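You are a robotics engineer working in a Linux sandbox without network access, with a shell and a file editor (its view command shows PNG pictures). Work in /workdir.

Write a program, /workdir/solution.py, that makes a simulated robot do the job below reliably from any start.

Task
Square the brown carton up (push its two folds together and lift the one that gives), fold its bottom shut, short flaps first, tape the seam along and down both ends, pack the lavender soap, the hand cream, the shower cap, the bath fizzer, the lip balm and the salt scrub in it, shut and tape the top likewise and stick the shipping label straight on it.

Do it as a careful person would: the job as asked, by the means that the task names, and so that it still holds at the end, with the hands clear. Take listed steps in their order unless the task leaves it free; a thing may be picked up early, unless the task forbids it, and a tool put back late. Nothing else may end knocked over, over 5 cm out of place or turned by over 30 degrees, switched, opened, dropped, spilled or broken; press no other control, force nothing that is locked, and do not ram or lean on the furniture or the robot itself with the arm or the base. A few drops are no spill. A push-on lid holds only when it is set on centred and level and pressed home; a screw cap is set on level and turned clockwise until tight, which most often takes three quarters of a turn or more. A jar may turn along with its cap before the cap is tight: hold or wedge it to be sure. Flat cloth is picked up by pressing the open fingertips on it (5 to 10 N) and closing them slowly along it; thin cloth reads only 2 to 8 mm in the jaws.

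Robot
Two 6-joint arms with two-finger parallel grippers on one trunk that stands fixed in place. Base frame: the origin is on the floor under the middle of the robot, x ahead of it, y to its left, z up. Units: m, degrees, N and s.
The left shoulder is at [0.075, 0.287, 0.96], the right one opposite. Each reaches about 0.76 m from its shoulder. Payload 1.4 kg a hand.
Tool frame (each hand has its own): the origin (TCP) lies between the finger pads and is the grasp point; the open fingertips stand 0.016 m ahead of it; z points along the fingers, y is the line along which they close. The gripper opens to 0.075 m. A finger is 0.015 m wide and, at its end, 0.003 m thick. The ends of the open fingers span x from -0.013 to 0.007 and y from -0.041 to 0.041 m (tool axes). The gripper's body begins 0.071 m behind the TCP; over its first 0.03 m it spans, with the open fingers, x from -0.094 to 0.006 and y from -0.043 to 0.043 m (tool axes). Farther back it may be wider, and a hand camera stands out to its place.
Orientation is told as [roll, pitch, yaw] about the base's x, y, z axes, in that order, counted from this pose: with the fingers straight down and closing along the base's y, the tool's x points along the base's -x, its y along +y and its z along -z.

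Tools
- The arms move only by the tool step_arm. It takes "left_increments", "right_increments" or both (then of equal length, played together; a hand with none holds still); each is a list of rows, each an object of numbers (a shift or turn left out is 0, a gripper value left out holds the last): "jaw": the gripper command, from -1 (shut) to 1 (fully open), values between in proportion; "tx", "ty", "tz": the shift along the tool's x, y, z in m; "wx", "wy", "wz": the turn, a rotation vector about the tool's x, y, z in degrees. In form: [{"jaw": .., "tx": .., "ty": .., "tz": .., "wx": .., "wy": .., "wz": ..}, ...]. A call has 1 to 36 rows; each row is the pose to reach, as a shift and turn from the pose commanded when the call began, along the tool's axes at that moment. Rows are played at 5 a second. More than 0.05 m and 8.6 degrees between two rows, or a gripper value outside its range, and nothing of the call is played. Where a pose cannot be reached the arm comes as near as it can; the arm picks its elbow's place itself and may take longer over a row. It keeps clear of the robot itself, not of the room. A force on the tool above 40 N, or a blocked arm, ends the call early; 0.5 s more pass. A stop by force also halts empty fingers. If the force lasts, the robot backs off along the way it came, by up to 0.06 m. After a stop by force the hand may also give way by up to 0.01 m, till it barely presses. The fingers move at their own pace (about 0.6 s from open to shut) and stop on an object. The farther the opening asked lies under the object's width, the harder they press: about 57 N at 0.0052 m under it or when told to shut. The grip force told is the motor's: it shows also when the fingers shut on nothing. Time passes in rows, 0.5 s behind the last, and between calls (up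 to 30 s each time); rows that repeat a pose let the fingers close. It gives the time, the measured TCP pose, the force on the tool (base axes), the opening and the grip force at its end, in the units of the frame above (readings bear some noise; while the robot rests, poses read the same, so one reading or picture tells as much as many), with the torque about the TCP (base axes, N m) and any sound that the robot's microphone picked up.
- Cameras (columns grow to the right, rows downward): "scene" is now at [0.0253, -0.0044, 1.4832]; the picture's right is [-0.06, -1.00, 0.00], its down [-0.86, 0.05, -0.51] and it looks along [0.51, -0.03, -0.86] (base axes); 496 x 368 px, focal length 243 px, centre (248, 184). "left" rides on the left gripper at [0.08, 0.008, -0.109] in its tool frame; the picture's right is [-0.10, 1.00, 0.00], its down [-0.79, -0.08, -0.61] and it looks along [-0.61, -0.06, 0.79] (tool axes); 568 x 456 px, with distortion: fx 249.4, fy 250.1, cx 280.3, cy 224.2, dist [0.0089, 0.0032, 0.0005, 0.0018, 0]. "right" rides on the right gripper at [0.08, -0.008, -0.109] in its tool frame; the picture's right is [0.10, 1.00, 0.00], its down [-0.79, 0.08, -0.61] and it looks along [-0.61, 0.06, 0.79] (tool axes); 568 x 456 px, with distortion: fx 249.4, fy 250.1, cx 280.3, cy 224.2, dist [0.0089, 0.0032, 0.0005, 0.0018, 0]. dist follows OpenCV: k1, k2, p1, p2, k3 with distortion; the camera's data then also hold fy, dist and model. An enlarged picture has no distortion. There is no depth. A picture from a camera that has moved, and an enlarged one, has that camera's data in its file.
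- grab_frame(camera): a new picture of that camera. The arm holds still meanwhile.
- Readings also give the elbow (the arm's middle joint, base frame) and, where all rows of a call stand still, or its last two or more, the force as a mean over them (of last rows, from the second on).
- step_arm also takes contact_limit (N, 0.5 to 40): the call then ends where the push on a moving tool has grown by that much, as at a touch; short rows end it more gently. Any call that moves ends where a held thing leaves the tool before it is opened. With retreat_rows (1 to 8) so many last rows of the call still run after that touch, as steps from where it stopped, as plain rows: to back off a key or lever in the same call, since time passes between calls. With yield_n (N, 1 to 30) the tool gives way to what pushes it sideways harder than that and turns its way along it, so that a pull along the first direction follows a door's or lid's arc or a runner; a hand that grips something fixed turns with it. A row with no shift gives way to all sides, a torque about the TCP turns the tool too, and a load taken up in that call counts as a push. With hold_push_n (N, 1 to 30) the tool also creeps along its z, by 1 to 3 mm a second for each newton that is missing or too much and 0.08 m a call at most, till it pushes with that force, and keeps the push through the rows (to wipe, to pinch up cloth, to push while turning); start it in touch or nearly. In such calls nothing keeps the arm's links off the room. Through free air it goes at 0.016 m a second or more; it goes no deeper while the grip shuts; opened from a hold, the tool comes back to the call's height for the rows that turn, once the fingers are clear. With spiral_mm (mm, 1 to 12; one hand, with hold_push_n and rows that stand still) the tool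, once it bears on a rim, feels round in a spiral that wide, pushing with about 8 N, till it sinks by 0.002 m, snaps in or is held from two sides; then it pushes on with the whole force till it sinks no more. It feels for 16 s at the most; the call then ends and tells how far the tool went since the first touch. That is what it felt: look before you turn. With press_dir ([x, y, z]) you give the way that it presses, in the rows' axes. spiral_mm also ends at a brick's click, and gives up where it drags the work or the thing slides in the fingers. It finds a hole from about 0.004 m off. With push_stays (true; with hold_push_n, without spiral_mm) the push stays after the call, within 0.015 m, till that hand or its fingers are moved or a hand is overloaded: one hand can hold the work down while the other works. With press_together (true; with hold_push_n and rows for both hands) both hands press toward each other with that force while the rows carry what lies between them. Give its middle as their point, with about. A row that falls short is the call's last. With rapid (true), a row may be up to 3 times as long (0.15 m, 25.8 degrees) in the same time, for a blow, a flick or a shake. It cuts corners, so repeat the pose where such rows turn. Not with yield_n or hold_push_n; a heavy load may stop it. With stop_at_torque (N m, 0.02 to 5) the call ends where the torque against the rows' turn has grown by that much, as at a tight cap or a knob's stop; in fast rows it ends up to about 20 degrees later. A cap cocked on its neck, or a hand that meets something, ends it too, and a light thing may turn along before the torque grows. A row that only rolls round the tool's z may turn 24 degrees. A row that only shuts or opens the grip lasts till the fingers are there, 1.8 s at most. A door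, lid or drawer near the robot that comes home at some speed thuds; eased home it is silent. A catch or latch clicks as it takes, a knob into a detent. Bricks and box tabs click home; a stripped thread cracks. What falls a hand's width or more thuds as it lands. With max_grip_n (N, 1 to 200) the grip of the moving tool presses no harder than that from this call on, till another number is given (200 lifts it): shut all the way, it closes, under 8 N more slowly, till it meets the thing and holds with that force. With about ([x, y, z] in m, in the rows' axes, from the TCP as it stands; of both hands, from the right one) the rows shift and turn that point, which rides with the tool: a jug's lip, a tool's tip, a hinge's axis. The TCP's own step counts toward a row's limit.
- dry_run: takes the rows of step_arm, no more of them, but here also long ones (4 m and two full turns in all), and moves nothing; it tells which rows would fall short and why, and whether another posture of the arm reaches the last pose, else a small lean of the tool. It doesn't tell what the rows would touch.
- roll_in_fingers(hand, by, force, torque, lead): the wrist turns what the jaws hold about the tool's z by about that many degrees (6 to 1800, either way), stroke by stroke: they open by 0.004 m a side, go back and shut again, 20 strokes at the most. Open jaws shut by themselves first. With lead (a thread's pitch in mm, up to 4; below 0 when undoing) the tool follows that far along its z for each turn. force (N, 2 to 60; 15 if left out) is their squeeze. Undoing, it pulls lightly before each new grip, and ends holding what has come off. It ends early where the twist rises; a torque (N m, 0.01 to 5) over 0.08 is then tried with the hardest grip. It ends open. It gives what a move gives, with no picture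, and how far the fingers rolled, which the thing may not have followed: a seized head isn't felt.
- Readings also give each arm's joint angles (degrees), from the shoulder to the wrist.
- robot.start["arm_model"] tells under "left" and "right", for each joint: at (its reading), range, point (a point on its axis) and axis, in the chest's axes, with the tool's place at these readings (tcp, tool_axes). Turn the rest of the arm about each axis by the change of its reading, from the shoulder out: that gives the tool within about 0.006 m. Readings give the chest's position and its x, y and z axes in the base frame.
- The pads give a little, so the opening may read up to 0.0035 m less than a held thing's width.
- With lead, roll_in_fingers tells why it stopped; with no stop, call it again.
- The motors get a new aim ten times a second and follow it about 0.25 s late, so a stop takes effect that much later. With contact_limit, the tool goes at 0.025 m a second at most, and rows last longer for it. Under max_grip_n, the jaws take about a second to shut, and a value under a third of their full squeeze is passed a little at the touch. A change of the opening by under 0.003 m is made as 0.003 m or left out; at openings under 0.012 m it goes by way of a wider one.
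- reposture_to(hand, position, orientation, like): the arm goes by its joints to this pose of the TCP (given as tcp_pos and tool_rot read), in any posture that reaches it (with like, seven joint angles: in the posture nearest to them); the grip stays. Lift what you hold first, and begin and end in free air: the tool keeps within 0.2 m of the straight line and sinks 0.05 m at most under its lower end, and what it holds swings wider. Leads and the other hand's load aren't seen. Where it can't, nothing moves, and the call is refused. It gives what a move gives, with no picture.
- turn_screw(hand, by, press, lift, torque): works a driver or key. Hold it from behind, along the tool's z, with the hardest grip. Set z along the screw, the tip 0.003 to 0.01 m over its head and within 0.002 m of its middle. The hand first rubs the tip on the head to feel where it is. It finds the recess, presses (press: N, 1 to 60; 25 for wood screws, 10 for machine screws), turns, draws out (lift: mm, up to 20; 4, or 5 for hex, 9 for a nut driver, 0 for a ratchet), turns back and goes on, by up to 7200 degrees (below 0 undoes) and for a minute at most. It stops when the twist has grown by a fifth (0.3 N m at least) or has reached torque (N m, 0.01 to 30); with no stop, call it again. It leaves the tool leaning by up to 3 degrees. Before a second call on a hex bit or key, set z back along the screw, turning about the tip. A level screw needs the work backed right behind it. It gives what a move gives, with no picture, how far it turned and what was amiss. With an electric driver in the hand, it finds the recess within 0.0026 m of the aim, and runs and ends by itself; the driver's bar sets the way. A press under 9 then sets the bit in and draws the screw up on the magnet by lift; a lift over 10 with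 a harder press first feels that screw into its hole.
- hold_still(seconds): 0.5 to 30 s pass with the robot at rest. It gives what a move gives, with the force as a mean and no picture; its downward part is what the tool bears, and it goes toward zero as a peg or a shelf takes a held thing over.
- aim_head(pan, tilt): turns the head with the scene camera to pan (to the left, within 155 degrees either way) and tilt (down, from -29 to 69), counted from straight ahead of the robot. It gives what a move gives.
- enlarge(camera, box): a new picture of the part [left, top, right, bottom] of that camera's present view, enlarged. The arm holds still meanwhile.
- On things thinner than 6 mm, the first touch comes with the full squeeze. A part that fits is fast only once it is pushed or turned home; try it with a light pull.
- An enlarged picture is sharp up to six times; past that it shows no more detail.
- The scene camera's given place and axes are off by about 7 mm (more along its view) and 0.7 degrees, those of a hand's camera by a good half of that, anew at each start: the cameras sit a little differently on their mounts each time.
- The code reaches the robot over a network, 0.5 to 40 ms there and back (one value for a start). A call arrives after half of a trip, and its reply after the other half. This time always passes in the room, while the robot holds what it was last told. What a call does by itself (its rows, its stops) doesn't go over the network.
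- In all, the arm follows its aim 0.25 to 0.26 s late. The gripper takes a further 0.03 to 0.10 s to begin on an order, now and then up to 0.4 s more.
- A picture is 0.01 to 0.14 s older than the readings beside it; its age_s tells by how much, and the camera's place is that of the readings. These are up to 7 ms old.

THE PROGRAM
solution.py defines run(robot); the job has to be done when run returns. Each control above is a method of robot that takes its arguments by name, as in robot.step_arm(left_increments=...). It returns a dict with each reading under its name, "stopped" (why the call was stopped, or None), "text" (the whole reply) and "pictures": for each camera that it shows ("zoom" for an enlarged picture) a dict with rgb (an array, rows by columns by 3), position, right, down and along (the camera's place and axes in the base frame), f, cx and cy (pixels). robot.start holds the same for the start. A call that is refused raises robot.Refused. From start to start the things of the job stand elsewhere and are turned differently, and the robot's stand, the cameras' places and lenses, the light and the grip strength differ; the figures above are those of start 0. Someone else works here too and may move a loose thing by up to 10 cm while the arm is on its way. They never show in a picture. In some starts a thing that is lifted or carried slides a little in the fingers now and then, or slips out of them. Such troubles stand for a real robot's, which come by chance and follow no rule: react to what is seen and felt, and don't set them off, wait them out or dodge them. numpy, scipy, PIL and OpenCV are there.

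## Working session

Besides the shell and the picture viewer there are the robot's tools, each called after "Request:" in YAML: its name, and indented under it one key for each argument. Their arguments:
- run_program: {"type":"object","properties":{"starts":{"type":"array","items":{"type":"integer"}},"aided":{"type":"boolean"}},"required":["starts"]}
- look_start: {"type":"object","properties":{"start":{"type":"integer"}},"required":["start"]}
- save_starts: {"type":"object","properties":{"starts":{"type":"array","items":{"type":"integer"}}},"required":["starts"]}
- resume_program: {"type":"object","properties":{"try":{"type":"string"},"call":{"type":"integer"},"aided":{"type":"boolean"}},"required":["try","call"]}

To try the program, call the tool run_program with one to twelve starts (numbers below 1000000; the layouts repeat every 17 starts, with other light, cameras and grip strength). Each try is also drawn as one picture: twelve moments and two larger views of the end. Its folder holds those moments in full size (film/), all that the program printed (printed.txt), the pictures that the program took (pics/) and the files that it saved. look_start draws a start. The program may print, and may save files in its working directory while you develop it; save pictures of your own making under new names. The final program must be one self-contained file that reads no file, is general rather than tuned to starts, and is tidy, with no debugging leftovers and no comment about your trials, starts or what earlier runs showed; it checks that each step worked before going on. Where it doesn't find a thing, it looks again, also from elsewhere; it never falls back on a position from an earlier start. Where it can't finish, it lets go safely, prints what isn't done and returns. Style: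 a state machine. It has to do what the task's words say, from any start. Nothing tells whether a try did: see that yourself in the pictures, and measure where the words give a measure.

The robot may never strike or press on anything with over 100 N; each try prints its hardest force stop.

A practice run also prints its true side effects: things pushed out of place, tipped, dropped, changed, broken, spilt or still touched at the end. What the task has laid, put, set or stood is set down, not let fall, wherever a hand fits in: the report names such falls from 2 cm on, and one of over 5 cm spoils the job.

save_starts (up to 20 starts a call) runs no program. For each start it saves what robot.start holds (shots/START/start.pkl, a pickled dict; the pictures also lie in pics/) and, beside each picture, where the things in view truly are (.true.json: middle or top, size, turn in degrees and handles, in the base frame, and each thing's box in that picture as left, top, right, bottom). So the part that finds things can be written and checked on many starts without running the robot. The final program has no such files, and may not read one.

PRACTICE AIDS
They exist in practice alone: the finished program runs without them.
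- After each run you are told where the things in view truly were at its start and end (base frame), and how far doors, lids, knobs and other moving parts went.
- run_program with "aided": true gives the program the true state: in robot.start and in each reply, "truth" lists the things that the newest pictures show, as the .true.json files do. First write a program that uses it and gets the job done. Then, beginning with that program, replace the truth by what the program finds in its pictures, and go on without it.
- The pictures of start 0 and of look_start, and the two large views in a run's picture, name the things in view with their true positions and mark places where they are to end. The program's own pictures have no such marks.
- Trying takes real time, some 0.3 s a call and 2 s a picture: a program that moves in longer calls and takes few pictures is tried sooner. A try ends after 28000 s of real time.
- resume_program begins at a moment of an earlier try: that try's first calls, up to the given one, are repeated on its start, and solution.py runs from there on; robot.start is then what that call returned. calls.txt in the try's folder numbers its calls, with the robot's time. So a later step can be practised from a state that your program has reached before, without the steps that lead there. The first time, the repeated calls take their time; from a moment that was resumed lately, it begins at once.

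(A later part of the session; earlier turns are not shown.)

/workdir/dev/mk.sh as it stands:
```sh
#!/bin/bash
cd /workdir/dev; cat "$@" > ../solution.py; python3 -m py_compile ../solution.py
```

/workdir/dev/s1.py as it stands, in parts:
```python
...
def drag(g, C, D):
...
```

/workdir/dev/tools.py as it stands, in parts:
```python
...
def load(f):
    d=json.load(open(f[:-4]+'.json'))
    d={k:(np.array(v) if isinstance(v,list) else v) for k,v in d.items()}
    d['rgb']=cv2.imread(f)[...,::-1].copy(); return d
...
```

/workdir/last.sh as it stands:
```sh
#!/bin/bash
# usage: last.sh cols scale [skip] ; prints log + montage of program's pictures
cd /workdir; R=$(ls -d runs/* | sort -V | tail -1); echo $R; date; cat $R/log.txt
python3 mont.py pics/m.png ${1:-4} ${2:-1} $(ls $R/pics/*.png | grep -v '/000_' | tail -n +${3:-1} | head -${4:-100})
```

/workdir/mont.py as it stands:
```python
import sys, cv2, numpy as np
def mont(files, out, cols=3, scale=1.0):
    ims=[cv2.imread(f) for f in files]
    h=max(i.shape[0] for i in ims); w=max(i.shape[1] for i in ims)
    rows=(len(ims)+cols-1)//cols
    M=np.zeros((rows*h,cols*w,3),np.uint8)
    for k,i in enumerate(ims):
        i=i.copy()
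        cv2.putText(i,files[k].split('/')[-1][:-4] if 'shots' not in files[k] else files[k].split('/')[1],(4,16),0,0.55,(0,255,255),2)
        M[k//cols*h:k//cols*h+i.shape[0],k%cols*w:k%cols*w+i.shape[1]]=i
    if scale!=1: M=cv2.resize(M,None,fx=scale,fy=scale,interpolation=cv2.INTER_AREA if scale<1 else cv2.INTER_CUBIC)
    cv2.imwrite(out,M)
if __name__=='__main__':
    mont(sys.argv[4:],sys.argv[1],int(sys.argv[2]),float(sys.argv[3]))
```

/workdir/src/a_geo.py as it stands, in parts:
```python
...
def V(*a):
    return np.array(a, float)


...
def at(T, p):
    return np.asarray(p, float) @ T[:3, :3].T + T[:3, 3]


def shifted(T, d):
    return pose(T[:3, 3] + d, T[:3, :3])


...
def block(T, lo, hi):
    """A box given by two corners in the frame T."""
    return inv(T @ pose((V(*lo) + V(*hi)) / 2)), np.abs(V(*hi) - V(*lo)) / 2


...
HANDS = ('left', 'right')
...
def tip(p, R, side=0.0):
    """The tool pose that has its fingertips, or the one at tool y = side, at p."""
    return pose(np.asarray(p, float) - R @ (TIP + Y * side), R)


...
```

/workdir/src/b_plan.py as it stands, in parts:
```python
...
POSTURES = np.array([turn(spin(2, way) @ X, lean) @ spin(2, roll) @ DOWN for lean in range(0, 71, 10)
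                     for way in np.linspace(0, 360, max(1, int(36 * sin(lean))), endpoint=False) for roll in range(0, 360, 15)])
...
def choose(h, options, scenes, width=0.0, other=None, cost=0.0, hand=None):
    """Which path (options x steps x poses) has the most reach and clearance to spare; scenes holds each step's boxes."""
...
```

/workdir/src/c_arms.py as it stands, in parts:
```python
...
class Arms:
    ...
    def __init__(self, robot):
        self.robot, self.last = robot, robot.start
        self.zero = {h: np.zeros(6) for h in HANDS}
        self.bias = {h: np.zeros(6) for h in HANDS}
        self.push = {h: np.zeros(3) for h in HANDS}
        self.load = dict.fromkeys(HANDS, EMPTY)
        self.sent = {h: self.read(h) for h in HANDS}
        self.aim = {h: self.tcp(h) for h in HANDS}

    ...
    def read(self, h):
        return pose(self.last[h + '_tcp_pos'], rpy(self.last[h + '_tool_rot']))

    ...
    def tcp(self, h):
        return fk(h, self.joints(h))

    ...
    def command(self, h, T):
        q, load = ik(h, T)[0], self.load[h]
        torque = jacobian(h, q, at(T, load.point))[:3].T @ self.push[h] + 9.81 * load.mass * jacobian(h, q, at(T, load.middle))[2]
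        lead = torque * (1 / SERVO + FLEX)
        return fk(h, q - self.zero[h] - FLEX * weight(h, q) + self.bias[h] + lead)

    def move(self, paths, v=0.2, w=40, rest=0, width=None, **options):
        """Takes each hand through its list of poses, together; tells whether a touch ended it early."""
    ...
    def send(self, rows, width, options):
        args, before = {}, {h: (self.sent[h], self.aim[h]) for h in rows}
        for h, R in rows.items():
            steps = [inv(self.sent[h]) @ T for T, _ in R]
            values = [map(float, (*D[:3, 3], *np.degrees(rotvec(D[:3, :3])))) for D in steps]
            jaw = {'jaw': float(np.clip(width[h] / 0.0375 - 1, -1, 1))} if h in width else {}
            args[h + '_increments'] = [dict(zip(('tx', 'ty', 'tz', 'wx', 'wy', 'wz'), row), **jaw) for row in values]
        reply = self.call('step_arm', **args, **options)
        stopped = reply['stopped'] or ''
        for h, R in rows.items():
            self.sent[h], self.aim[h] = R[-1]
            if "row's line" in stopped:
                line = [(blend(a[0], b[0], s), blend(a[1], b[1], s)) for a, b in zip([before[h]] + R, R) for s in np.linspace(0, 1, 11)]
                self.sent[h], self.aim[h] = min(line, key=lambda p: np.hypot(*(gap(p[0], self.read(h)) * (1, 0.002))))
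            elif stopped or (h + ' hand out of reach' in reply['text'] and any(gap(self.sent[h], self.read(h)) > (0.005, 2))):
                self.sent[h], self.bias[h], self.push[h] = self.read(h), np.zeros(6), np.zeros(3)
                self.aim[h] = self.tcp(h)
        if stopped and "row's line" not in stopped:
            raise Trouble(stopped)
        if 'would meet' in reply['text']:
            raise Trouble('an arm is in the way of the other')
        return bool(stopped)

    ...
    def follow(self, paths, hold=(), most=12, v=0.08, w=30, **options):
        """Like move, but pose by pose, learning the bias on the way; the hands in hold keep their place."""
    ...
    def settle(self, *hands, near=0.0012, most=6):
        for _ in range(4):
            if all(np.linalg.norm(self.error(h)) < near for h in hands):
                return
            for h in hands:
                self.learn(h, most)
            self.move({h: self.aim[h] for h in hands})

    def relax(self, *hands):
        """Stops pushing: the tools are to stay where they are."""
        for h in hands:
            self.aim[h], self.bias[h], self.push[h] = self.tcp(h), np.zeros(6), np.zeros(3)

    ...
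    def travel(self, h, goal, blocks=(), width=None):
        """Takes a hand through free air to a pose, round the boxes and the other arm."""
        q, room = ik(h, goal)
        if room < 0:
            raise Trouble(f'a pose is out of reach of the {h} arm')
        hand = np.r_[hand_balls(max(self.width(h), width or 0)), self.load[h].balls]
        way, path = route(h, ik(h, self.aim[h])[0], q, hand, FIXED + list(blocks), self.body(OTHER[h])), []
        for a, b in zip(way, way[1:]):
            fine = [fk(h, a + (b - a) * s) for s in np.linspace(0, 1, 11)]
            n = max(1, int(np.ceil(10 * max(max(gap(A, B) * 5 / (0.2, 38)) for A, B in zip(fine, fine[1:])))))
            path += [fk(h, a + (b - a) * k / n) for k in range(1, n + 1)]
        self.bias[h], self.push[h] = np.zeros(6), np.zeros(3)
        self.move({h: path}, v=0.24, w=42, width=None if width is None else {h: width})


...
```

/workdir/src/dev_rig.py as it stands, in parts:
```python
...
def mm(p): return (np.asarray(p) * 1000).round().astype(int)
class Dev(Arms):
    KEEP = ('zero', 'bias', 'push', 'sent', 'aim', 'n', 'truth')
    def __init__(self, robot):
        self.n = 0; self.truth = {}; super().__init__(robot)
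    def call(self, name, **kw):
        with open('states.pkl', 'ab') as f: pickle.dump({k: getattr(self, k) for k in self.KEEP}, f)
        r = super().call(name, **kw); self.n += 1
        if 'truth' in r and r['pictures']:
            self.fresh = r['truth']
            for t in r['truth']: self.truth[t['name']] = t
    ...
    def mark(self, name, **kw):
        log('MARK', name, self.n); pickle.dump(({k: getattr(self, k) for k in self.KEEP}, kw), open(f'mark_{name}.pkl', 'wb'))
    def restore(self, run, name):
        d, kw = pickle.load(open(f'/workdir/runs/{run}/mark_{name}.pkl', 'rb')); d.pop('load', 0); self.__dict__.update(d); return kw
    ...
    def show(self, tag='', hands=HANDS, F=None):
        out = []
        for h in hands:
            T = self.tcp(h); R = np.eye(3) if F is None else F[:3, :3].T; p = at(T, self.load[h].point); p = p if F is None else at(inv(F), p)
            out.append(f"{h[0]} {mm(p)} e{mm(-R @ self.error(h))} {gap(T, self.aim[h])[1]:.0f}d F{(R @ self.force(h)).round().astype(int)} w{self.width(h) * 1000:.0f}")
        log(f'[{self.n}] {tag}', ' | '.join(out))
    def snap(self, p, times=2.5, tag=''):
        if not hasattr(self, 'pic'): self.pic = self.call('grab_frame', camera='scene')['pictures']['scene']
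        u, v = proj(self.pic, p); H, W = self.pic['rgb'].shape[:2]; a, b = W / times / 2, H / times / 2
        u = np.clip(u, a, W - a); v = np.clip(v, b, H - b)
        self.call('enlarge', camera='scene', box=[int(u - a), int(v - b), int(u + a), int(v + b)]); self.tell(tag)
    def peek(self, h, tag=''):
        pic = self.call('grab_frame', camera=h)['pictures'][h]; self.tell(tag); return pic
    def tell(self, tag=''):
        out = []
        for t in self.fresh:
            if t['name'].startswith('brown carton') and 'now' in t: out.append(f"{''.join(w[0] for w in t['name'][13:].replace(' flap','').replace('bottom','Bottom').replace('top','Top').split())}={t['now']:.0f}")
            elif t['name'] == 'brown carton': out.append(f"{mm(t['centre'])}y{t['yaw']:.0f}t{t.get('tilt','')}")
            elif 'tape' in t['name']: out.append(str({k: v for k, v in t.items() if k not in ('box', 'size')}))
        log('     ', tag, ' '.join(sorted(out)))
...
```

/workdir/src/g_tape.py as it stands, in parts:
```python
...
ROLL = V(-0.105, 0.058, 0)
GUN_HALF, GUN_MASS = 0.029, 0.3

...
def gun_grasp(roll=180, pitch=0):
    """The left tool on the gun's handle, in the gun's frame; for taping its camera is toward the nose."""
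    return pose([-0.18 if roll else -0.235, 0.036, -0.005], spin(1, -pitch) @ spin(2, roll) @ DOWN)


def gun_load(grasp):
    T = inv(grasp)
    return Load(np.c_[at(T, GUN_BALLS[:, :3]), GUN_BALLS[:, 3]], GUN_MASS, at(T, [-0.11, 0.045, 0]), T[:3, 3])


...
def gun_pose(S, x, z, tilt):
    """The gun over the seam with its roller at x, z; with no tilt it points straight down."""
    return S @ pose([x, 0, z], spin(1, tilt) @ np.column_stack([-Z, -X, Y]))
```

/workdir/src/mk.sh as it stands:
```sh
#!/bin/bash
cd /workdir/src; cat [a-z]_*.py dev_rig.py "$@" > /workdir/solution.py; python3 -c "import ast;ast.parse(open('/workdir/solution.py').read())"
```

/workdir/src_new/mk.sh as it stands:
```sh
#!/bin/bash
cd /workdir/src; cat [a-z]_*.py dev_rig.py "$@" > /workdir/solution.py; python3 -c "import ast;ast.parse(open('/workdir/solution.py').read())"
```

View /workdir/pics/m.png

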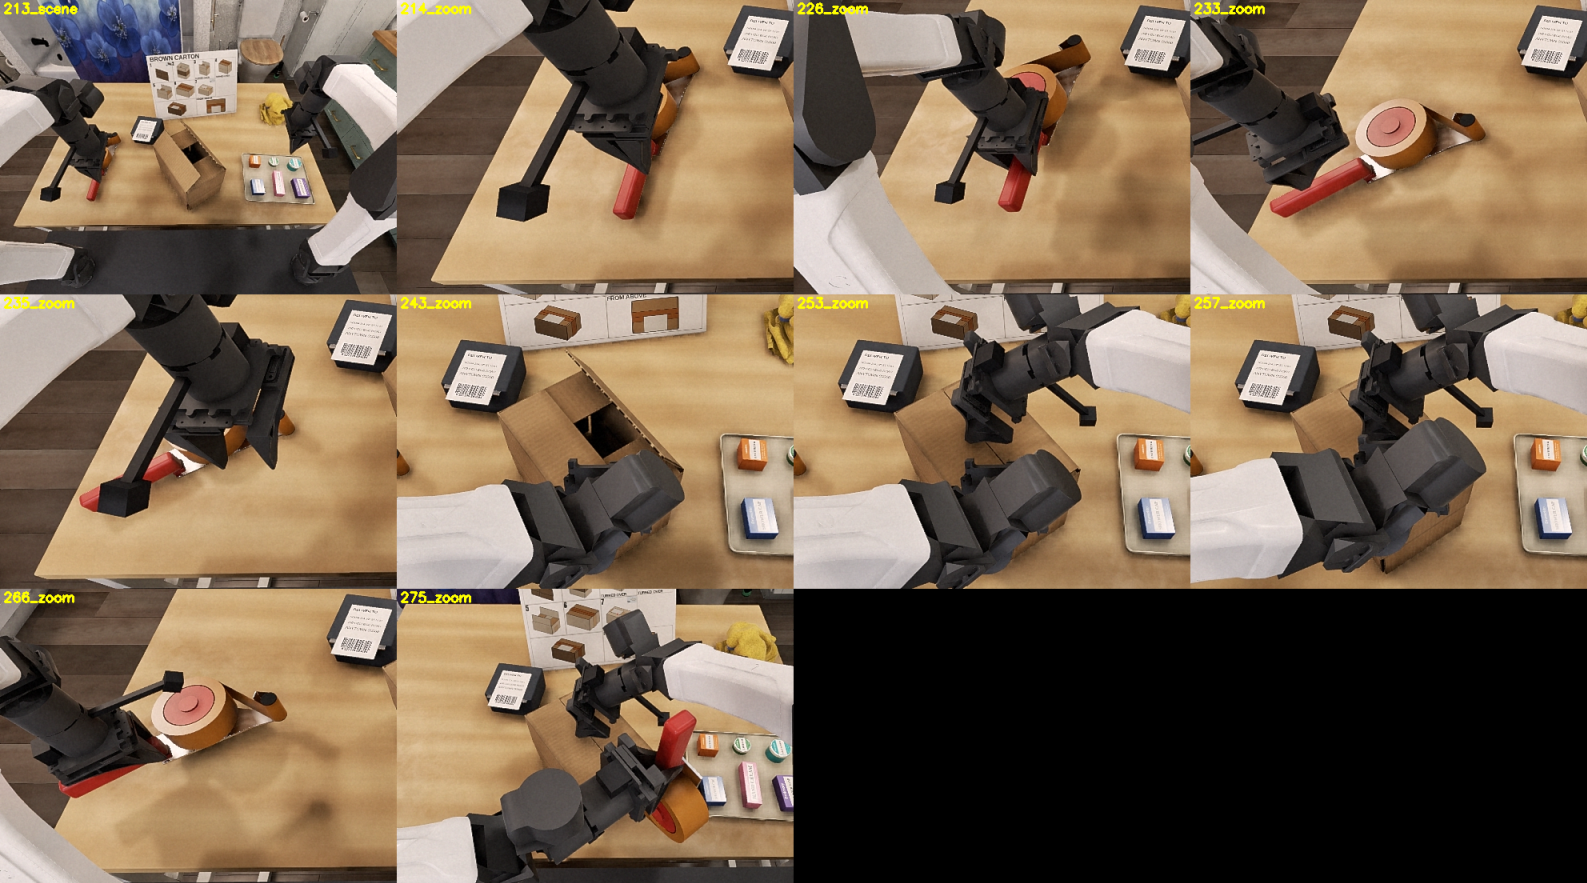

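```bash
cd /workdir/src
sed -i 's/GUN_HALF, GUN_MASS = 0.029, 0.3/GUN_HALF, GUN_MASS = 0.029, 0.42/' g_tape.py
cat >> g_tape.py <<'E'


def roll_along(g, S, steps, v=0.04):
    """Leads the roller through steps of (x, z, tilt, push along x, push along z) in the carton's frame."""
    for x, z, tilt, ahead, up in steps:
        g.push['left'] = S[:3, :3] @ V(ahead, 0, up)
        g.follow({'left': gun_pose(S, x, z, tilt) @ gun_grasp()}, v=v, w=20, most=6)
        g.show((round(x, 3), round(z, 3), tilt), F=S)  # dev


def step_aside(g, S, rim):
    """The right hand leaves the seam to the roller and holds the carton down beside it."""
    lane = [block(S, (-0.3, -GUN_HALF, rim + 0.02), (0.4, 0.1, 0.6)), block(S, (-0.115, -0.08, 0), (0.115, 0.08, rim))]
    now = g.aim['right'][:3, :3]
    options = [[tip(at(S, [0.01, -0.058, rim + 0.008]), R)] for R in POSTURES]
    T = options[choose('right', options, [lane], cost=(3 - (POSTURES * now).sum((1, 2))) / 2)][0]
    g.relax('right')
    g.move({'right': shifted(g.aim['right'], 0.025 * Z)}, v=0.06)
    g.move({'right': shifted(T, 0.025 * Z)}, v=0.1, width={'right': 0})
    g.follow({'right': shifted(T, 0.006 * Z)}, v=0.05)
    g.push['right'] = -15 * Z
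    g.follow({'right': [T, T]}, v=0.04)
E
cat > x1.py <<'E'
def trial(g):
    d=g.restore('048_start11','ready'); S=d['S']; rim=0.176; C=at(S,Z*rim); g.load['left']=gun_load(gun_grasp()); top=rim+0.0155; e=0.1255
    g.move({'left':gun_pose(S,-0.14,rim-0.05,0)@gun_grasp()}); g.settle('left')
    roll_along(g,S,[(-e,rim-.05,0,2,0),(-e,rim-.05,0,4,0)]); g.snap(C,1.8); g.peek('right')
    roll_along(g,S,[(-e,rim-.035,0,4,0),(-e,rim-.02,0,4,0),(-e,rim-.005,0,4,0)]); g.snap(C,1.8); g.peek('right')
    roll_along(g,S,[(-e+.003,rim+.01,0,3,-3),(-.11,top,0,0,-6),(-.09,top,0,0,-9),(-.07,top,0,0,-10)]); g.snap(C,1.8); g.peek('right'); g.mark('top',**d)
    step_aside(g,S,rim); g.show('aside',F=S); g.snap(C,1.8); g.peek('right')
    roll_along(g,S,[(x,top,a,0,-7) for x,a in ((-.04,5),(-.01,15),(.02,27),(.05,39),(.08,51),(.105,60))]); g.snap(C,1.8); g.peek('right')
    roll_along(g,S,[(.12,top-.003,62,-2,-4),(e,rim,62,-4,0),(e,rim-.02,62,-4,0),(e,rim-.04,62,-4,0),(e,rim-.06,62,-4,0)]); g.snap(C,1.8); g.peek('right'); g.mark('down',**d)
    roll_along(g,S,[(e+.002,rim-.06,50,-4,0),(e+.006,rim-.06,40,-4,0),(e+.010,rim-.06,30,-4,0)]); g.snap(C,1.8)
    g.push['left']=np.zeros(3); g.bias['left']=np.zeros(6)
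    for x,z in ((e+.015,rim-.07),(e+.03,rim-.07),(e+.04,rim-.02),(e+.04,rim+.05)):
        g.move({'left':gun_pose(S,x,z,30)@gun_grasp()},v=.05); g.show('off',F=S); g.snap(C,1.8)
    g.relax('right'); g.move({'right':shifted(g.aim['right'],Z*.05-Y*.05)},v=.06); g.snap(C,1.8); g.peek('right')
E
./mk.sh x1.py
```

```text
(no output)
```

Request:
resume_program:
  try: "048_start11"
  call: 233
  aided: true

```text
start 11: the program ran to its end; ended at 357 s after 58 calls; force stops 0; side effects: pc gun is still touched; picture: runs/049_start11/film.png
truly, at the start (base frame, m): lavender soap middle [0.336, -0.424, 0.758], turned -1.0 degrees; brown carton inside top [0.382, 0.14, 0.818], turned -79.0 degrees; hand cream middle [0.356, -0.34, 0.759], turned -7.0 degrees; shower cap middle [0.342, -0.254, 0.757], turned -1.0 degrees; bath fizzer middle [0.457, -0.262, 0.762], turned -7.0 degrees; lip balm middle [0.459, -0.347, 0.754], turned -4.0 degrees; salt scrub middle [0.441, -0.428, 0.762], turned -4.0 degrees; shipping label middle [0.589, 0.221, 0.815], turned -99.0 degrees; brown carton front bottom flap middle [0.339, 0.132, 0.742], turned to 0.0 degrees (shut 90.0, open 0.0); brown carton back bottom flap middle [0.367, -0.015, 0.751], turned to 0.0 degrees (shut 90.0, open 0.0); brown carton left bottom flap middle [0.336, 0.167, 0.748], turned to 0.0 degrees (shut 90.0, open 0.0); brown carton right bottom flap middle [0.377, -0.049, 0.744], turned to -0.0 degrees (shut 90.0, open 0.0); gift tray middle [0.391, -0.342, 0.745], turned -4.0 degrees; brown carton back wall middle [0.454, 0.001, 0.751], turned to 178.0 degrees (shut 90.0, open 0.0); brown carton left wall middle [0.419, 0.183, 0.748], turned to 2.0 degrees (shut 90.0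, open 0.0); brown carton right wall middle [0.461, -0.034, 0.744], turned to 2.0 degrees (shut 90.0, open 0.0)
truly, at the end (base frame, m): brown carton middle [0.442, 0.137, 0.866], turned -153.0 degrees; lavender soap middle [0.336, -0.424, 0.758], turned -1.0 degrees; brown carton inside top [0.476, 0.068, 0.911], turned -153.0 degrees; hand cream middle [0.356, -0.34, 0.759], turned -7.0 degrees; shower cap middle [0.342, -0.254, 0.757], turned -1.0 degrees; bath fizzer middle [0.457, -0.262, 0.762], turned -7.0 degrees; lip balm middle [0.459, -0.347, 0.754], turned -4.0 degrees; salt scrub middle [0.441, -0.428, 0.762], turned -4.0 degrees; shipping label middle [0.589, 0.221, 0.815], turned -99.0 degrees; red tape gun middle [0.554, 0.131, 1.121], turned -148.0 degrees; brown carton right bottom flap middle [0.409, 0.034, 0.913], turned to 90.0 degrees (shut 90.0, open 0.0); brown carton back bottom flap middle [0.491, 0.032, 0.917], turned to 90.3 degrees (shut 90.0, open 0.0); brown carton back wall middle [0.508, -0.002, 0.866], turned to 90.9 degrees (shut 90.0, open 0.0); brown carton right wall middle [0.375, 0.017, 0.866], turned to 89.1 degrees (shut 90.0, open 0.0); brown carton front bottom flap middle [0.459, 0.103, 0.917], turned to 90.3 degrees (shut 90.0, open 0.0); brown carton left bottom flap middle [0.541, 0.101, 0.913], turned to 90.0 degrees (shut 90.0, open 0.0)
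truly, parts that move: brown carton front bottom flap turns from 90 (shut) to 0 (open) degrees: 0 at the start, 0 to 90.3 on the way, 90.3 at the end; brown carton back bottom flap turns from 90 (shut) to 0 (open) degrees: 0 at the start, 0 to 90.3 on the way, 90.3 at the end; brown carton left bottom flap turns from 90 (shut) to 0 (open) degrees: 0 at the start, 0 to 90 on the way, 90 at the end; brown carton right bottom flap turns from 90 (shut) to 0 (open) degrees: -0 at the start, -0 to 90 on the way, 90 at the end; brown carton back wall turns from 90 (shut) to 0 (open) degrees: 178 at the start, 90.9 to 178 on the way, 90.9 at the end; brown carton left wall turns from 90 (shut) to 0 (open) degrees: 2 at the start, 2 to 2 on the way, 2 at the end; brown carton right wall turns from 90 (shut) to 0 (open) degrees: 2 at the start, 2 to 89.1 on the way, 89.1 at the end; brown carton front top flap turns from 90 (shut) to 0 (open) degrees: 1 at the start, 1 to 1 on the way, 1 at the end
```

```bash
cd /workdir; ./last.sh 5 0.7 2 | sed "s/'name': 'red tape gun', //; s/, 'handles.*//"
```

```text
runs/049_start11
[239] (-0.126, 0.126, 0) l [-132   -1  126] e[-7 -1  0] 1d F[4 2 1] w22 | r [ 25   7 182] e[-1  3 -4] 1d F[  0   0 -15] w65
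[240] (-0.126, 0.126, 0) l [-134    0  126] e[-8  0  0] 1d F[ 3 -1 -1] w22 | r [ 25   7 182] e[-1  3 -4] 1d F[ -1   0 -14] w65
       [348  82 866]y-144t90 bB=90 bw=92 fB=90 lB=90 rB=90 rw=88 {'centre': [0.251, -0.092, 1.011], 'yaw': -29.0, 'tilt': 91, 'foot_top_z': [0.857, 1.166]
       [348  82 866]y-144t90 bB=90 bw=92 fB=90 lB=90 rB=90 rw=88 {'centre': [0.251, -0.092, 1.011], 'yaw': -29.0, 'tilt': 91, 'foot_top_z': [0.857, 1.166]
   call 244 | heard: rip
[244] (-0.126, 0.141, 0) l [-134    1  139] e[-8  1 -2] 0d F[5 2 1] w22 | r [ 25   7 182] e[-1  3 -4] 1d F[  0   0 -14] w65
[245] (-0.126, 0.156, 0) l [-133    0  154] e[-7  0 -2] 0d F[4 2 1] w22 | r [ 25   7 182] e[-1  3 -4] 1d F[  0   0 -15] w65
[246] (-0.126, 0.171, 0) l [-132   -2  174] e[-6 -2  3] 1d F[3 0 1] w22 | r [ 25   7 182] e[-1  3 -4] 1d F[  0  -1 -14] w65
       [348  82 866]y-144t90 bB=90 bw=92 fB=90 lB=90 rB=90 rw=88 {'centre': [0.251, -0.093, 1.059], 'yaw': -24.0, 'tilt': 92, 'foot_top_z': [0.903, 1.214]
       [348  82 866]y-144t90 bB=90 bw=92 fB=90 lB=90 rB=90 rw=88 {'centre': [0.251, -0.093, 1.059], 'yaw': -24.0, 'tilt': 92, 'foot_top_z': [0.903, 1.214]
[249] (-0.122, 0.186, 0) l [-125    4  181] e[-3  4 -5] 1d F[3 0 1] w22 | r [ 25   7 182] e[-1  3 -4] 1d F[  0   0 -15] w65
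   call 250 | heard: rip
[250] (-0.11, 0.192, 0) l [-127    6  180] e[-17   6 -12] 4d F[ 3  1 -1] w22 | r [ 25   7 182] e[-1  3 -4] 1d F[  1   1 -14] w65
[251] (-0.09, 0.192, 0) l [-129    0  181] e[-39   0 -11] 8d F[  8   0 -11] w22 | r [ 25   7 182] e[-2  3 -4] 1d F[  0   1 -15] w65
[252] (-0.07, 0.192, 0) l [-118    1  181] e[-48   1 -10] 10d F[  9   2 -10] w22 | r [ 25   7 182] e[-2  3 -4] 1d F[  1   1 -14] w65
       [358  86 866]y-144t90 bB=90 bw=92 fB=90 lB=90 rB=90 rw=88 {'centre': [0.281, -0.066, 1.07], 'yaw': -146.0, 'tilt': 90, 'foot_top_z': [0.909, 1.232]
       [358  86 866]y-144t90 bB=90 bw=92 fB=90 lB=90 rB=90 rw=88 {'centre': [0.281, -0.066, 1.07], 'yaw': -146.0, 'tilt': 90, 'foot_top_z': [0.909, 1.232]
MARK top 254
   choose right 2070 room 34 clear 15 apart 9000
   call 255 | heard: snap
[259] aside l [-55  48 142] e[ 15  48 -50] 11d F[ 0 -1 -2] w22 | r [ 11 -55 184] e[1 3 0] 1d F[ -2   1 -15] w0
       [413 129 866]y-149t90 bB=90 bw=92 fB=90 lB=90 rB=90 rw=88 {'centre': [0.301, -0.035, 1.024], 'yaw': 120.0, 'tilt': 80, 'foot_top_z': [0.866, 1.181]
       [413 129 866]y-149t90 bB=90 bT=1 bw=92 fB=90 lB=90 rB=90 rw=88 {'centre': [0.301, -0.035, 1.024], 'yaw': 120.0, 'tilt': 80, 'foot_top_z': [0.866, 1.181]
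[262] (-0.04, 0.192, 5) l [-57  47 140] e[-17  47 -51] 12d F[ 5 -3  1] w22 | r [ 11 -55 184] e[1 3 0] 1d F[ -1   0 -15] w0
[263] (-0.01, 0.192, 15) l [-42  39 137] e[-32  39 -54] 11d F[ 7 -5 -1] w22 | r [ 11 -55 183] e[ 1  3 -1] 1d F[  0  -1 -14] w0
[264] (0.02, 0.192, 27) l [-47  44 151] e[-67  44 -41] 17d F[14 -4 -2] w22 | r [ 11 -55 183] e[ 1  3 -1] 1d F[ -1   0 -15] w0
[265] (0.05, 0.192, 39) l [  9  27 176] e[-41  27 -16] 12d F[  1  -1 -10] w24 | r [ 11 -55 183] e[ 1  3 -1] 1d F[ -1   1 -16] w0
   call 266 | heard: rip, rip
[266] (0.08, 0.192, 51) l [111 -14 177] e[ 31 -14 -15] 7d F[  3   0 -10] w23 | r [ 11 -55 183] e[ 1  3 -1] 1d F[  0   0 -15] w0
   call 267 | heard: rip
[267] (0.105, 0.192, 60) l [116  -6 178] e[ 11  -6 -14] 3d F[ 4 -2 -7] w23 | r [ 11 -55 183] e[ 1  3 -1] 1d F[ -2  -1 -15] w0
       [444 132 866]y-153t90 bB=90 bw=91 fB=90 lB=90 rB=90 rw=89 {'centre': [0.571, 0.139, 1.045], 'yaw': -143.0, 'tilt': 90, 'foot_top_z': [0.914, 1.175]
       [444 132 866]y-153t90 bB=90 bw=91 fB=90 lB=90 rB=90 rw=89 {'centre': [0.571, 0.139, 1.045], 'yaw': -143.0, 'tilt': 90, 'foot_top_z': [0.914, 1.175]
[270] (0.12, 0.189, 62) l [113   3 183] e[-7  3 -6] 3d F[ 4  0 -3] w22 | r [ 11 -55 183] e[ 1  3 -1] 1d F[ -1   0 -14] w0
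[271] (0.126, 0.176, 62) l [103   7 183] e[-22   7   7] 6d F[ 3 -2 -4] w22 | r [ 11 -55 183] e[ 1  3 -1] 1d F[ -1   0 -15] w0
[272] (0.126, 0.156, 62) l [ 86   9 184] e[-40   9  28] 9d F[-4  1 -5] w22 | r [ 11 -55 183] e[ 1  3 -1] 1d F[  0  -1 -15] w0
   call 273 | heard: rip
[273] (0.126, 0.136, 62) l [ 81  -2 185] e[-44  -2  49] 8d F[ -2   0 -11] w22 | r [ 11 -55 183] e[ 1  3 -1] 1d F[  0   0 -14] w0
[274] (0.126, 0.116, 62) l [ 80 -13 181] e[-46 -13  65] 11d F[  1  -2 -14] w22 | r [ 11 -55 183] e[ 1  3 -1] 1d F[  0   0 -15] w0
       [444 132 866]y-153t90 bB=90 bw=91 fB=90 lB=90 rB=90 rw=89 {'centre': [0.572, 0.13, 1.019], 'yaw': -146.0, 'tilt': 91, 'foot_top_z': [0.915, 1.123]
       [444 132 866]y-153t90 bB=90 bw=91 fB=90 lB=90 rB=90 rw=89 {'centre': [0.572, 0.13, 1.019], 'yaw': -146.0, 'tilt': 91, 'foot_top_z': [0.915, 1.123]
MARK down 276
[277] (0.128, 0.116, 50) l [ 72 -17 181] e[-55 -17  65] 12d F[ -3   1 -13] w22 | r [ 11 -55 183] e[ 1  3 -1] 1d F[  0   0 -15] w0
   call 278 | heard: rip
[278] (0.132, 0.116, 40) l [ 71 -21 180] e[-60 -21  64] 12d F[ -2   0 -15] w23 | r [ 11 -55 183] e[ 1  3 -1] 1d F[  0   0 -14] w0
[279] (0.136, 0.116, 30) l [ 71 -24 181] e[-64 -24  65] 13d F[ -2   0 -19] w23 | r [ 10 -55 183] e[ 0  3 -1] 1d F[  0   0 -14] w0
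       [444 131 866]y-153t90 bB=90 bw=91 fB=90 lB=90 rB=90 rT=-0 rw=89 {'centre': [0.507, 0.086, 1.068], 'yaw': -142.0, 'tilt': 92, 'foot_top_z': [0.912, 1.224]
   call 281 | heard: rip
[281] off l [ 99 -21 173] e[-42 -21  67] 14d F[  4   0 -21] w25 | r [ 10 -55 183] e[ 0  3 -1] 1d F[  0   0 -14] w0
       [444 131 866]y-153t90 bB=90 bw=91 fB=90 lB=90 rB=90 rw=89 {'centre': [0.529, 0.106, 1.061], 'yaw': -141.0, 'tilt': 92, 'foot_top_z': [0.913, 1.21]
   call 283 | heard: rip
[283] off l [110 -20 172] e[-45 -20  66] 15d F[  3   0 -21] w25 | r [ 10 -55 183] e[ 0  3 -1] 1d F[  0   1 -14] w0
       [444 131 866]y-153t90 bB=90 bw=91 fB=90 lB=90 rB=90 rw=89 {'centre': [0.54, 0.114, 1.06], 'yaw': -141.0, 'tilt': 91, 'foot_top_z': [0.913, 1.207]
   call 285 | heard: rip
[285] off l [148  -6 180] e[-17  -6  24] 5d F[ 2  1 -7] w22 | r [ 10 -55 183] e[ 0  3 -1] 1d F[  0   0 -15] w0
       [444 131 866]y-153t90 bB=90 bw=91 fB=90 lB=90 rB=90 rw=89 {'centre': [0.551, 0.126, 1.075], 'yaw': -145.0, 'tilt': 90, 'foot_top_z': [0.913, 1.236]
[287] off l [163   2 224] e[-3  2 -2] 1d F[0 0 2] w22 | r [ 10 -55 183] e[ 0  3 -1] 1d F[ -1  -1 -15] w0
       [444 131 866]y-153t90 bB=90 bw=91 fB=90 lB=90 rB=90 rw=89 {'centre': [0.554, 0.131, 1.121], 'yaw': -148.0, 'tilt': 88, 'foot_top_z': [0.956, 1.286]
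       [442 137 866]y-153t90 bB=90 bw=91 fB=90 lB=90 rB=90 rw=89 {'centre': [0.554, 0.131, 1.121], 'yaw': -148.0, 'tilt': 88, 'foot_top_z': [0.956, 1.286]
       [442 137 866]y-153t90 bB=90 bw=91 fB=90 lB=90 rB=90 rw=89 {'centre': [0.554, 0.131, 1.121], 'yaw': -148.0, 'tilt': 88, 'foot_top_z': [0.956, 1.286]
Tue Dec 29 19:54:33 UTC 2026
```

View /workdir/pics/m.png

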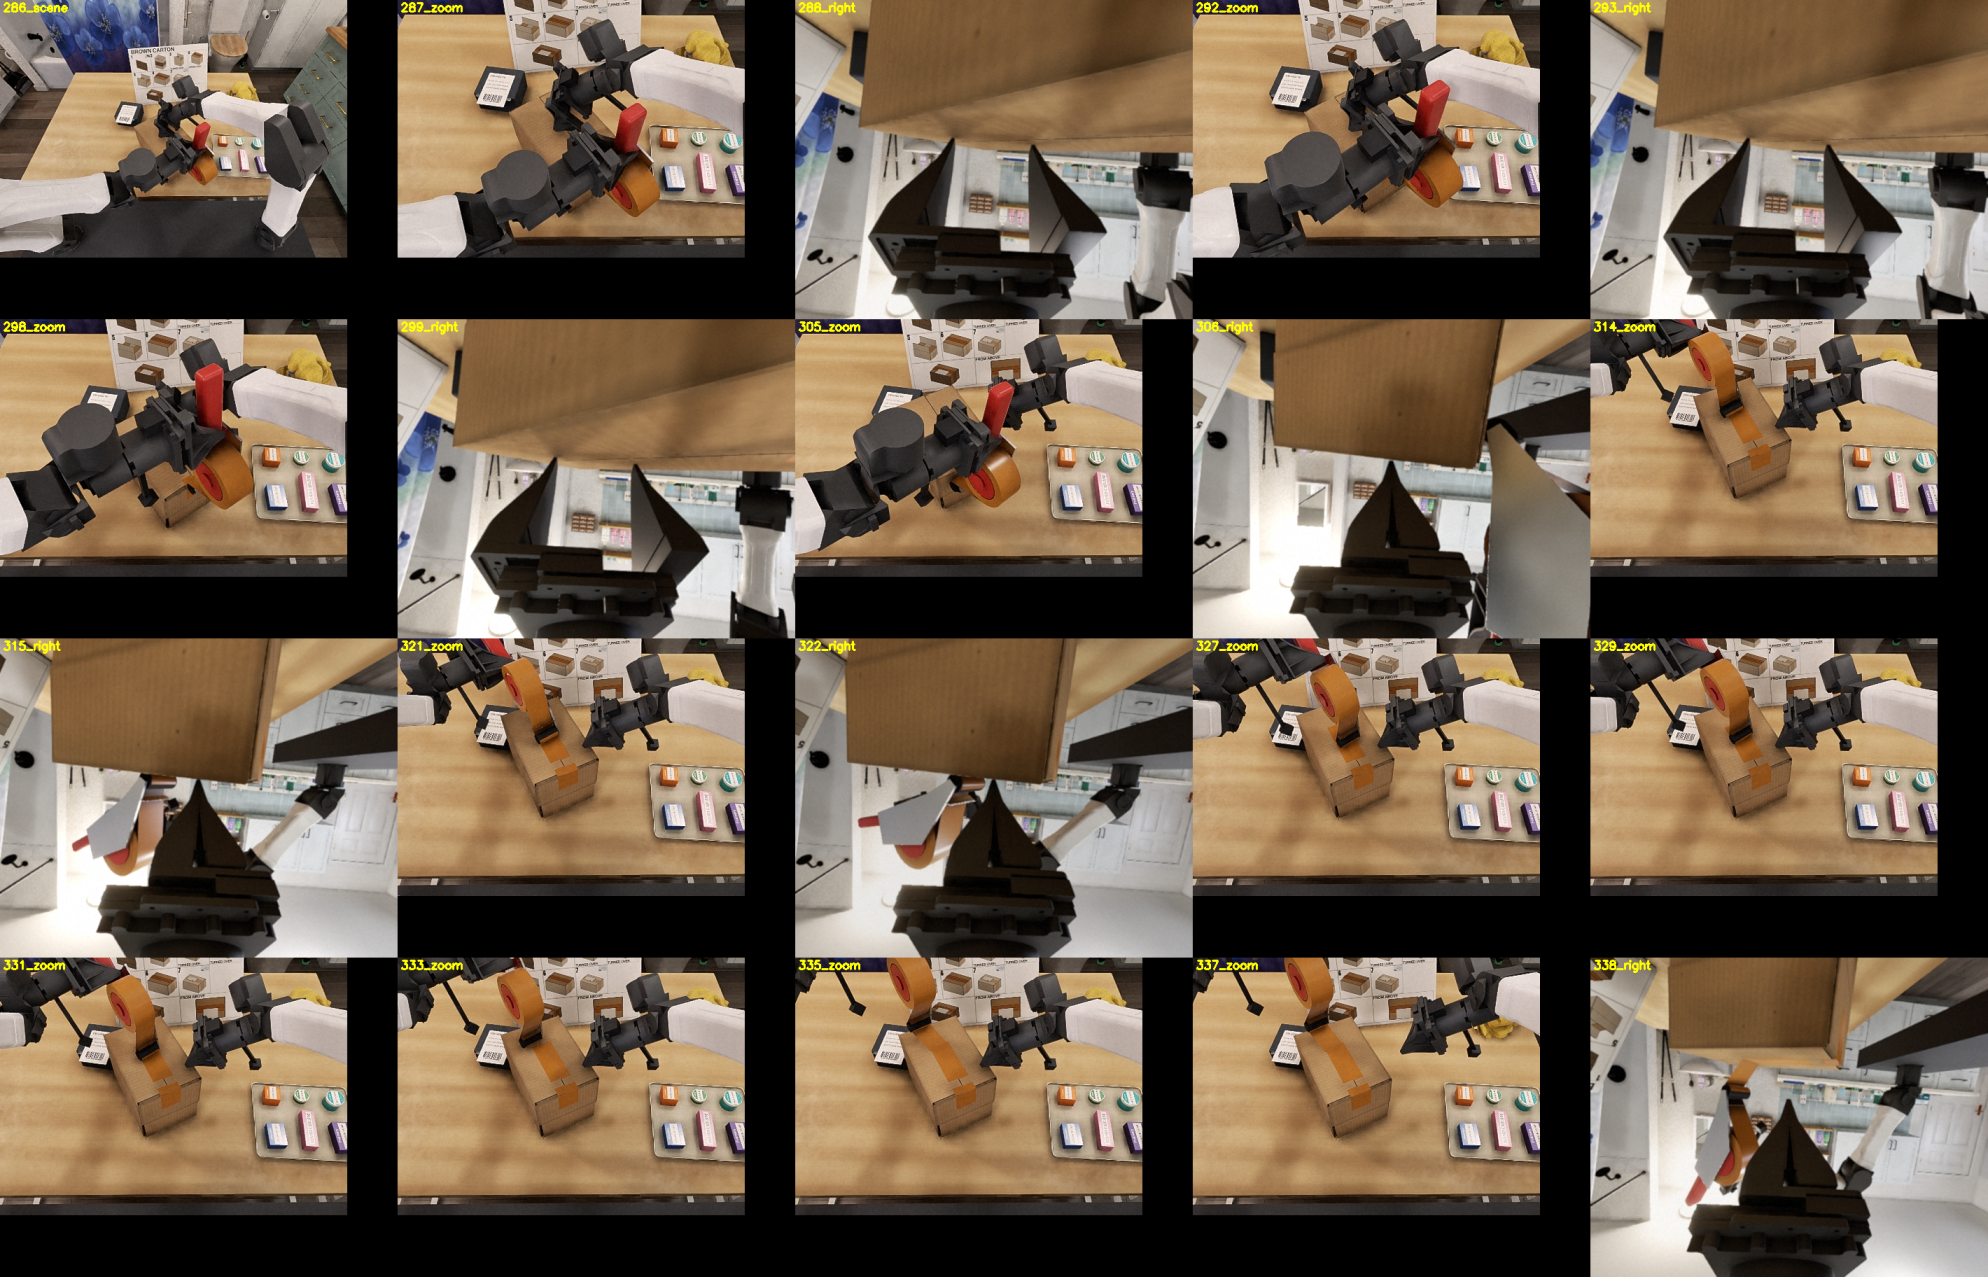

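```bash
cd /workdir/src
python3 - <<'E'
s=open('c_arms.py').read()
s=s.replace("""        self.load = dict""","""        self.drag = {h: np.zeros(3) for h in HANDS}
        self.load = dict""")
s=s.replace("[:3].T @ self.push[h] + 9.81","[:3].T @ (self.push[h] + self.drag[h]) + 9.81")
s=s.replace("self.aim[h], self.bias[h], self.push[h] = self.tcp(h), np.zeros(6), np.zeros(3)","self.aim[h] = self.tcp(h)\n            self.forget(h)")
s=s.replace("""                self.sent[h], self.bias[h], self.push[h] = self.read(h), np.zeros(6), np.zeros(3)
                self.aim[h] = self.tcp(h)""","""                self.sent[h] = self.read(h)
                self.relax(h)""")
s=s.replace("        self.bias[h], self.push[h] = np.zeros(6), np.zeros(3)\n","        self.forget(h)\n")
s=s.replace("    def relax(self","""    def forget(self, h):
        self.bias[h], self.push[h], self.drag[h] = np.zeros(6), np.zeros(3), np.zeros(3)

    def relax(self""")
open('c_arms.py','w').write(s)
s=open('dev_rig.py').read()
s=s.replace("'push', 'sent'","'push', 'drag', 'sent'").replace("out.append(str({k: v for k, v in t.items() if k not in ('box', 'size')}))","out.append(f\"{t['name']} {mm(t['centre'])} y{t['yaw']:.0f} t{t['tilt']} z{mm(t['foot_top_z'])}\")")
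open('dev_rig.py','w').write(s)
s=open('g_tape.py').read()
a=s.index("def roll_along"); b=s.index("def step_aside")
s=s[:a]+'''def roll_along(g, S, steps, normal, force, pull=2.0):
    """Leads the roller through steps of (x, z, tilt) in the carton's frame, pressing on the face with that normal (x, z)."""
    g.push['left'] = -force * S[:3, :3] @ V(normal[0], 0, normal[1])
    g.drag['left'] = pull * S[:3, :3] @ V(normal[1], 0, -normal[0])
    for x, z, tilt in steps:
        g.follow({'left': gun_pose(S, x, z, tilt) @ gun_grasp()}, v=0.08, w=25, most=5)
        g.show((round(x, 3), round(z, 3), tilt), F=S)  # dev


'''+s[b:]
open('g_tape.py','w').write(s)
E
cat > x1.py <<'E'
def trial(g):
    d=g.restore('048_start11','ready'); S=d['S']; rim=0.176; C=at(S,Z*rim); g.load['left']=gun_load(gun_grasp()); top=rim+0.0155; e=0.1255
    g.move({'left':gun_pose(S,-0.14,rim-0.055,0)@gun_grasp()}); g.settle('left')
    roll_along(g,S,[(-e,rim-.055,0)]*2,(-1,0),4,0)
    roll_along(g,S,[(-e,rim-.035,0),(-e,rim-.012,0)],(-1,0),4)
    roll_along(g,S,[(-e,rim+.005,0),(-e,top+.003,0)],(-1,0),3)
    roll_along(g,S,[(-.105,top,0)],(0,1),2)
    roll_along(g,S,[(-.085,top,0),(-.07,top,0)],(0,1),6); g.snap(C,1.8)
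    g.relax('left'); g.push['left']=-6*Z; g.move({'left':g.aim['left']}); g.mark('top',**d)
    step_aside(g,S,rim); g.show('aside',F=S); g.snap(C,1.8)
    roll_along(g,S,[(x,top,a) for x,a in ((-.04,8),(-.01,19),(.02,30),(.05,42),(.08,53),(.1,62))],(0,1),6); g.snap(C,1.8); g.peek('right')
    roll_along(g,S,[(.115,top,64),(e+.003,top,64)],(0,1),3)
    roll_along(g,S,[(e,rim-.005,64)],(1,0),2)
    roll_along(g,S,[(e,rim-.02,64),(e,rim-.04,64),(e,rim-.055,64)],(1,0),4); g.snap(C,1.8); g.peek('right'); g.mark('down',**d)
    for x,z,a in [(e+.002,rim-.055,50),(e+.006,rim-.057,40),(e+.010,rim-.06,30),(e+.015,rim-.063,20),(e+.02,rim-.07,15)]:
        roll_along(g,S,[(x,z,a)],(1,0),3)
    g.snap(C,1.8); g.forget('left')
    for x,z in ((e+.04,rim-.07),(e+.04,rim+.05)):
        g.move({'left':gun_pose(S,x,z,20)@gun_grasp()},v=.05); g.show('off',F=S)
    g.relax('right'); g.move({'right':shifted(g.aim['right'],Z*.05-Y*.05)},v=.06); g.snap(C,1.8); g.peek('right')
E
./mk.sh x1.py
```

```text
(no output)
```

Request:
resume_program:
  try: "048_start11"
  call: 233
  aided: true

```text
start 11: the program ran to its end; ended at 350 s after 49 calls; force stops 0; side effects: pc gun is still touched; picture: runs/050_start11/film.png
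truly, at the start (base frame, m): lavender soap middle [0.336, -0.424, 0.758], turned -1.0 degrees; brown carton inside top [0.382, 0.14, 0.818], turned -79.0 degrees; hand cream middle [0.356, -0.34, 0.759], turned -7.0 degrees; shower cap middle [0.342, -0.254, 0.757], turned -1.0 degrees; bath fizzer middle [0.457, -0.262, 0.762], turned -7.0 degrees; lip balm middle [0.459, -0.347, 0.754], turned -4.0 degrees; salt scrub middle [0.441, -0.428, 0.762], turned -4.0 degrees; shipping label middle [0.589, 0.221, 0.815], turned -99.0 degrees; brown carton front bottom flap middle [0.339, 0.132, 0.742], turned to 0.0 degrees (shut 90.0, open 0.0); brown carton back bottom flap middle [0.367, -0.015, 0.751], turned to 0.0 degrees (shut 90.0, open 0.0); brown carton left bottom flap middle [0.336, 0.167, 0.748], turned to 0.0 degrees (shut 90.0, open 0.0); brown carton right bottom flap middle [0.377, -0.049, 0.744], turned to -0.0 degrees (shut 90.0, open 0.0); gift tray middle [0.391, -0.342, 0.745], turned -4.0 degrees; brown carton back wall middle [0.454, 0.001, 0.751], turned to 178.0 degrees (shut 90.0, open 0.0); brown carton left wall middle [0.419, 0.183, 0.748], turned to 2.0 degrees (shut 90.0, open 0.0); brown carton right wall middle [0.461, -0.034, 0.744], turned to 2.0 degrees (shut 90.0, open 0.0)
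truly, at the end (base frame, m): brown carton middle [0.345, 0.079, 0.866], turned -143.0 degrees; lavender soap middle [0.336, -0.424, 0.758], turned -1.0 degrees; brown carton inside top [0.391, 0.018, 0.911], turned -143.0 degrees; hand cream middle [0.356, -0.34, 0.759], turned -7.0 degrees; shower cap middle [0.342, -0.254, 0.757], turned -1.0 degrees; bath fizzer middle [0.457, -0.262, 0.762], turned -7.0 degrees; lip balm middle [0.459, -0.347, 0.754], turned -4.0 degrees; salt scrub middle [0.441, -0.428, 0.762], turned -4.0 degrees; shipping label middle [0.589, 0.221, 0.815], turned -99.0 degrees; red tape gun middle [0.534, 0.115, 1.121], turned -142.0 degrees; brown carton back bottom flap middle [0.41, -0.017, 0.917], turned to 90.3 degrees (shut 90.0, open 0.0); brown carton back wall middle [0.433, -0.047, 0.866], turned to 92.2 degrees (shut 90.0, open 0.0); brown carton right bottom flap middle [0.331, -0.029, 0.913], turned to 90.0 degrees (shut 90.0, open 0.0); brown carton left bottom flap middle [0.447, 0.061, 0.913], turned to 90.0 degrees (shut 90.0, open 0.0); brown carton front bottom flap middle [0.368, 0.048, 0.917], turned to 90.3 degrees (shut 90.0, open 0.0); brown carton right wall middle [0.299, -0.051, 0.866], turned to 87.8 degrees (shut 90.0, open 0.0)
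truly, parts that move: brown carton front bottom flap turns from 90 (shut) to 0 (open) degrees: 0 at the start, 0 to 90.3 on the way, 90.3 at the end; brown carton back bottom flap turns from 90 (shut) to 0 (open) degrees: 0 at the start, 0 to 90.3 on the way, 90.3 at the end; brown carton left bottom flap turns from 90 (shut) to 0 (open) degrees: 0 at the start, 0 to 90 on the way, 90 at the end; brown carton right bottom flap turns from 90 (shut) to 0 (open) degrees: -0 at the start, -0 to 90 on the way, 90 at the end; brown carton back wall turns from 90 (shut) to 0 (open) degrees: 178 at the start, 92.2 to 178 on the way, 92.2 at the end; brown carton left wall turns from 90 (shut) to 0 (open) degrees: 2 at the start, 2 to 87.8 on the way, 87.8 at the end; brown carton right wall turns from 90 (shut) to 0 (open) degrees: 2 at the start, 2 to 87.8 on the way, 87.8 at the end; brown carton front top flap turns from 90 (shut) to 0 (open) degrees: 3.1 at the start, 2.4 to 3.1 on the way, 2.4 at the end
```

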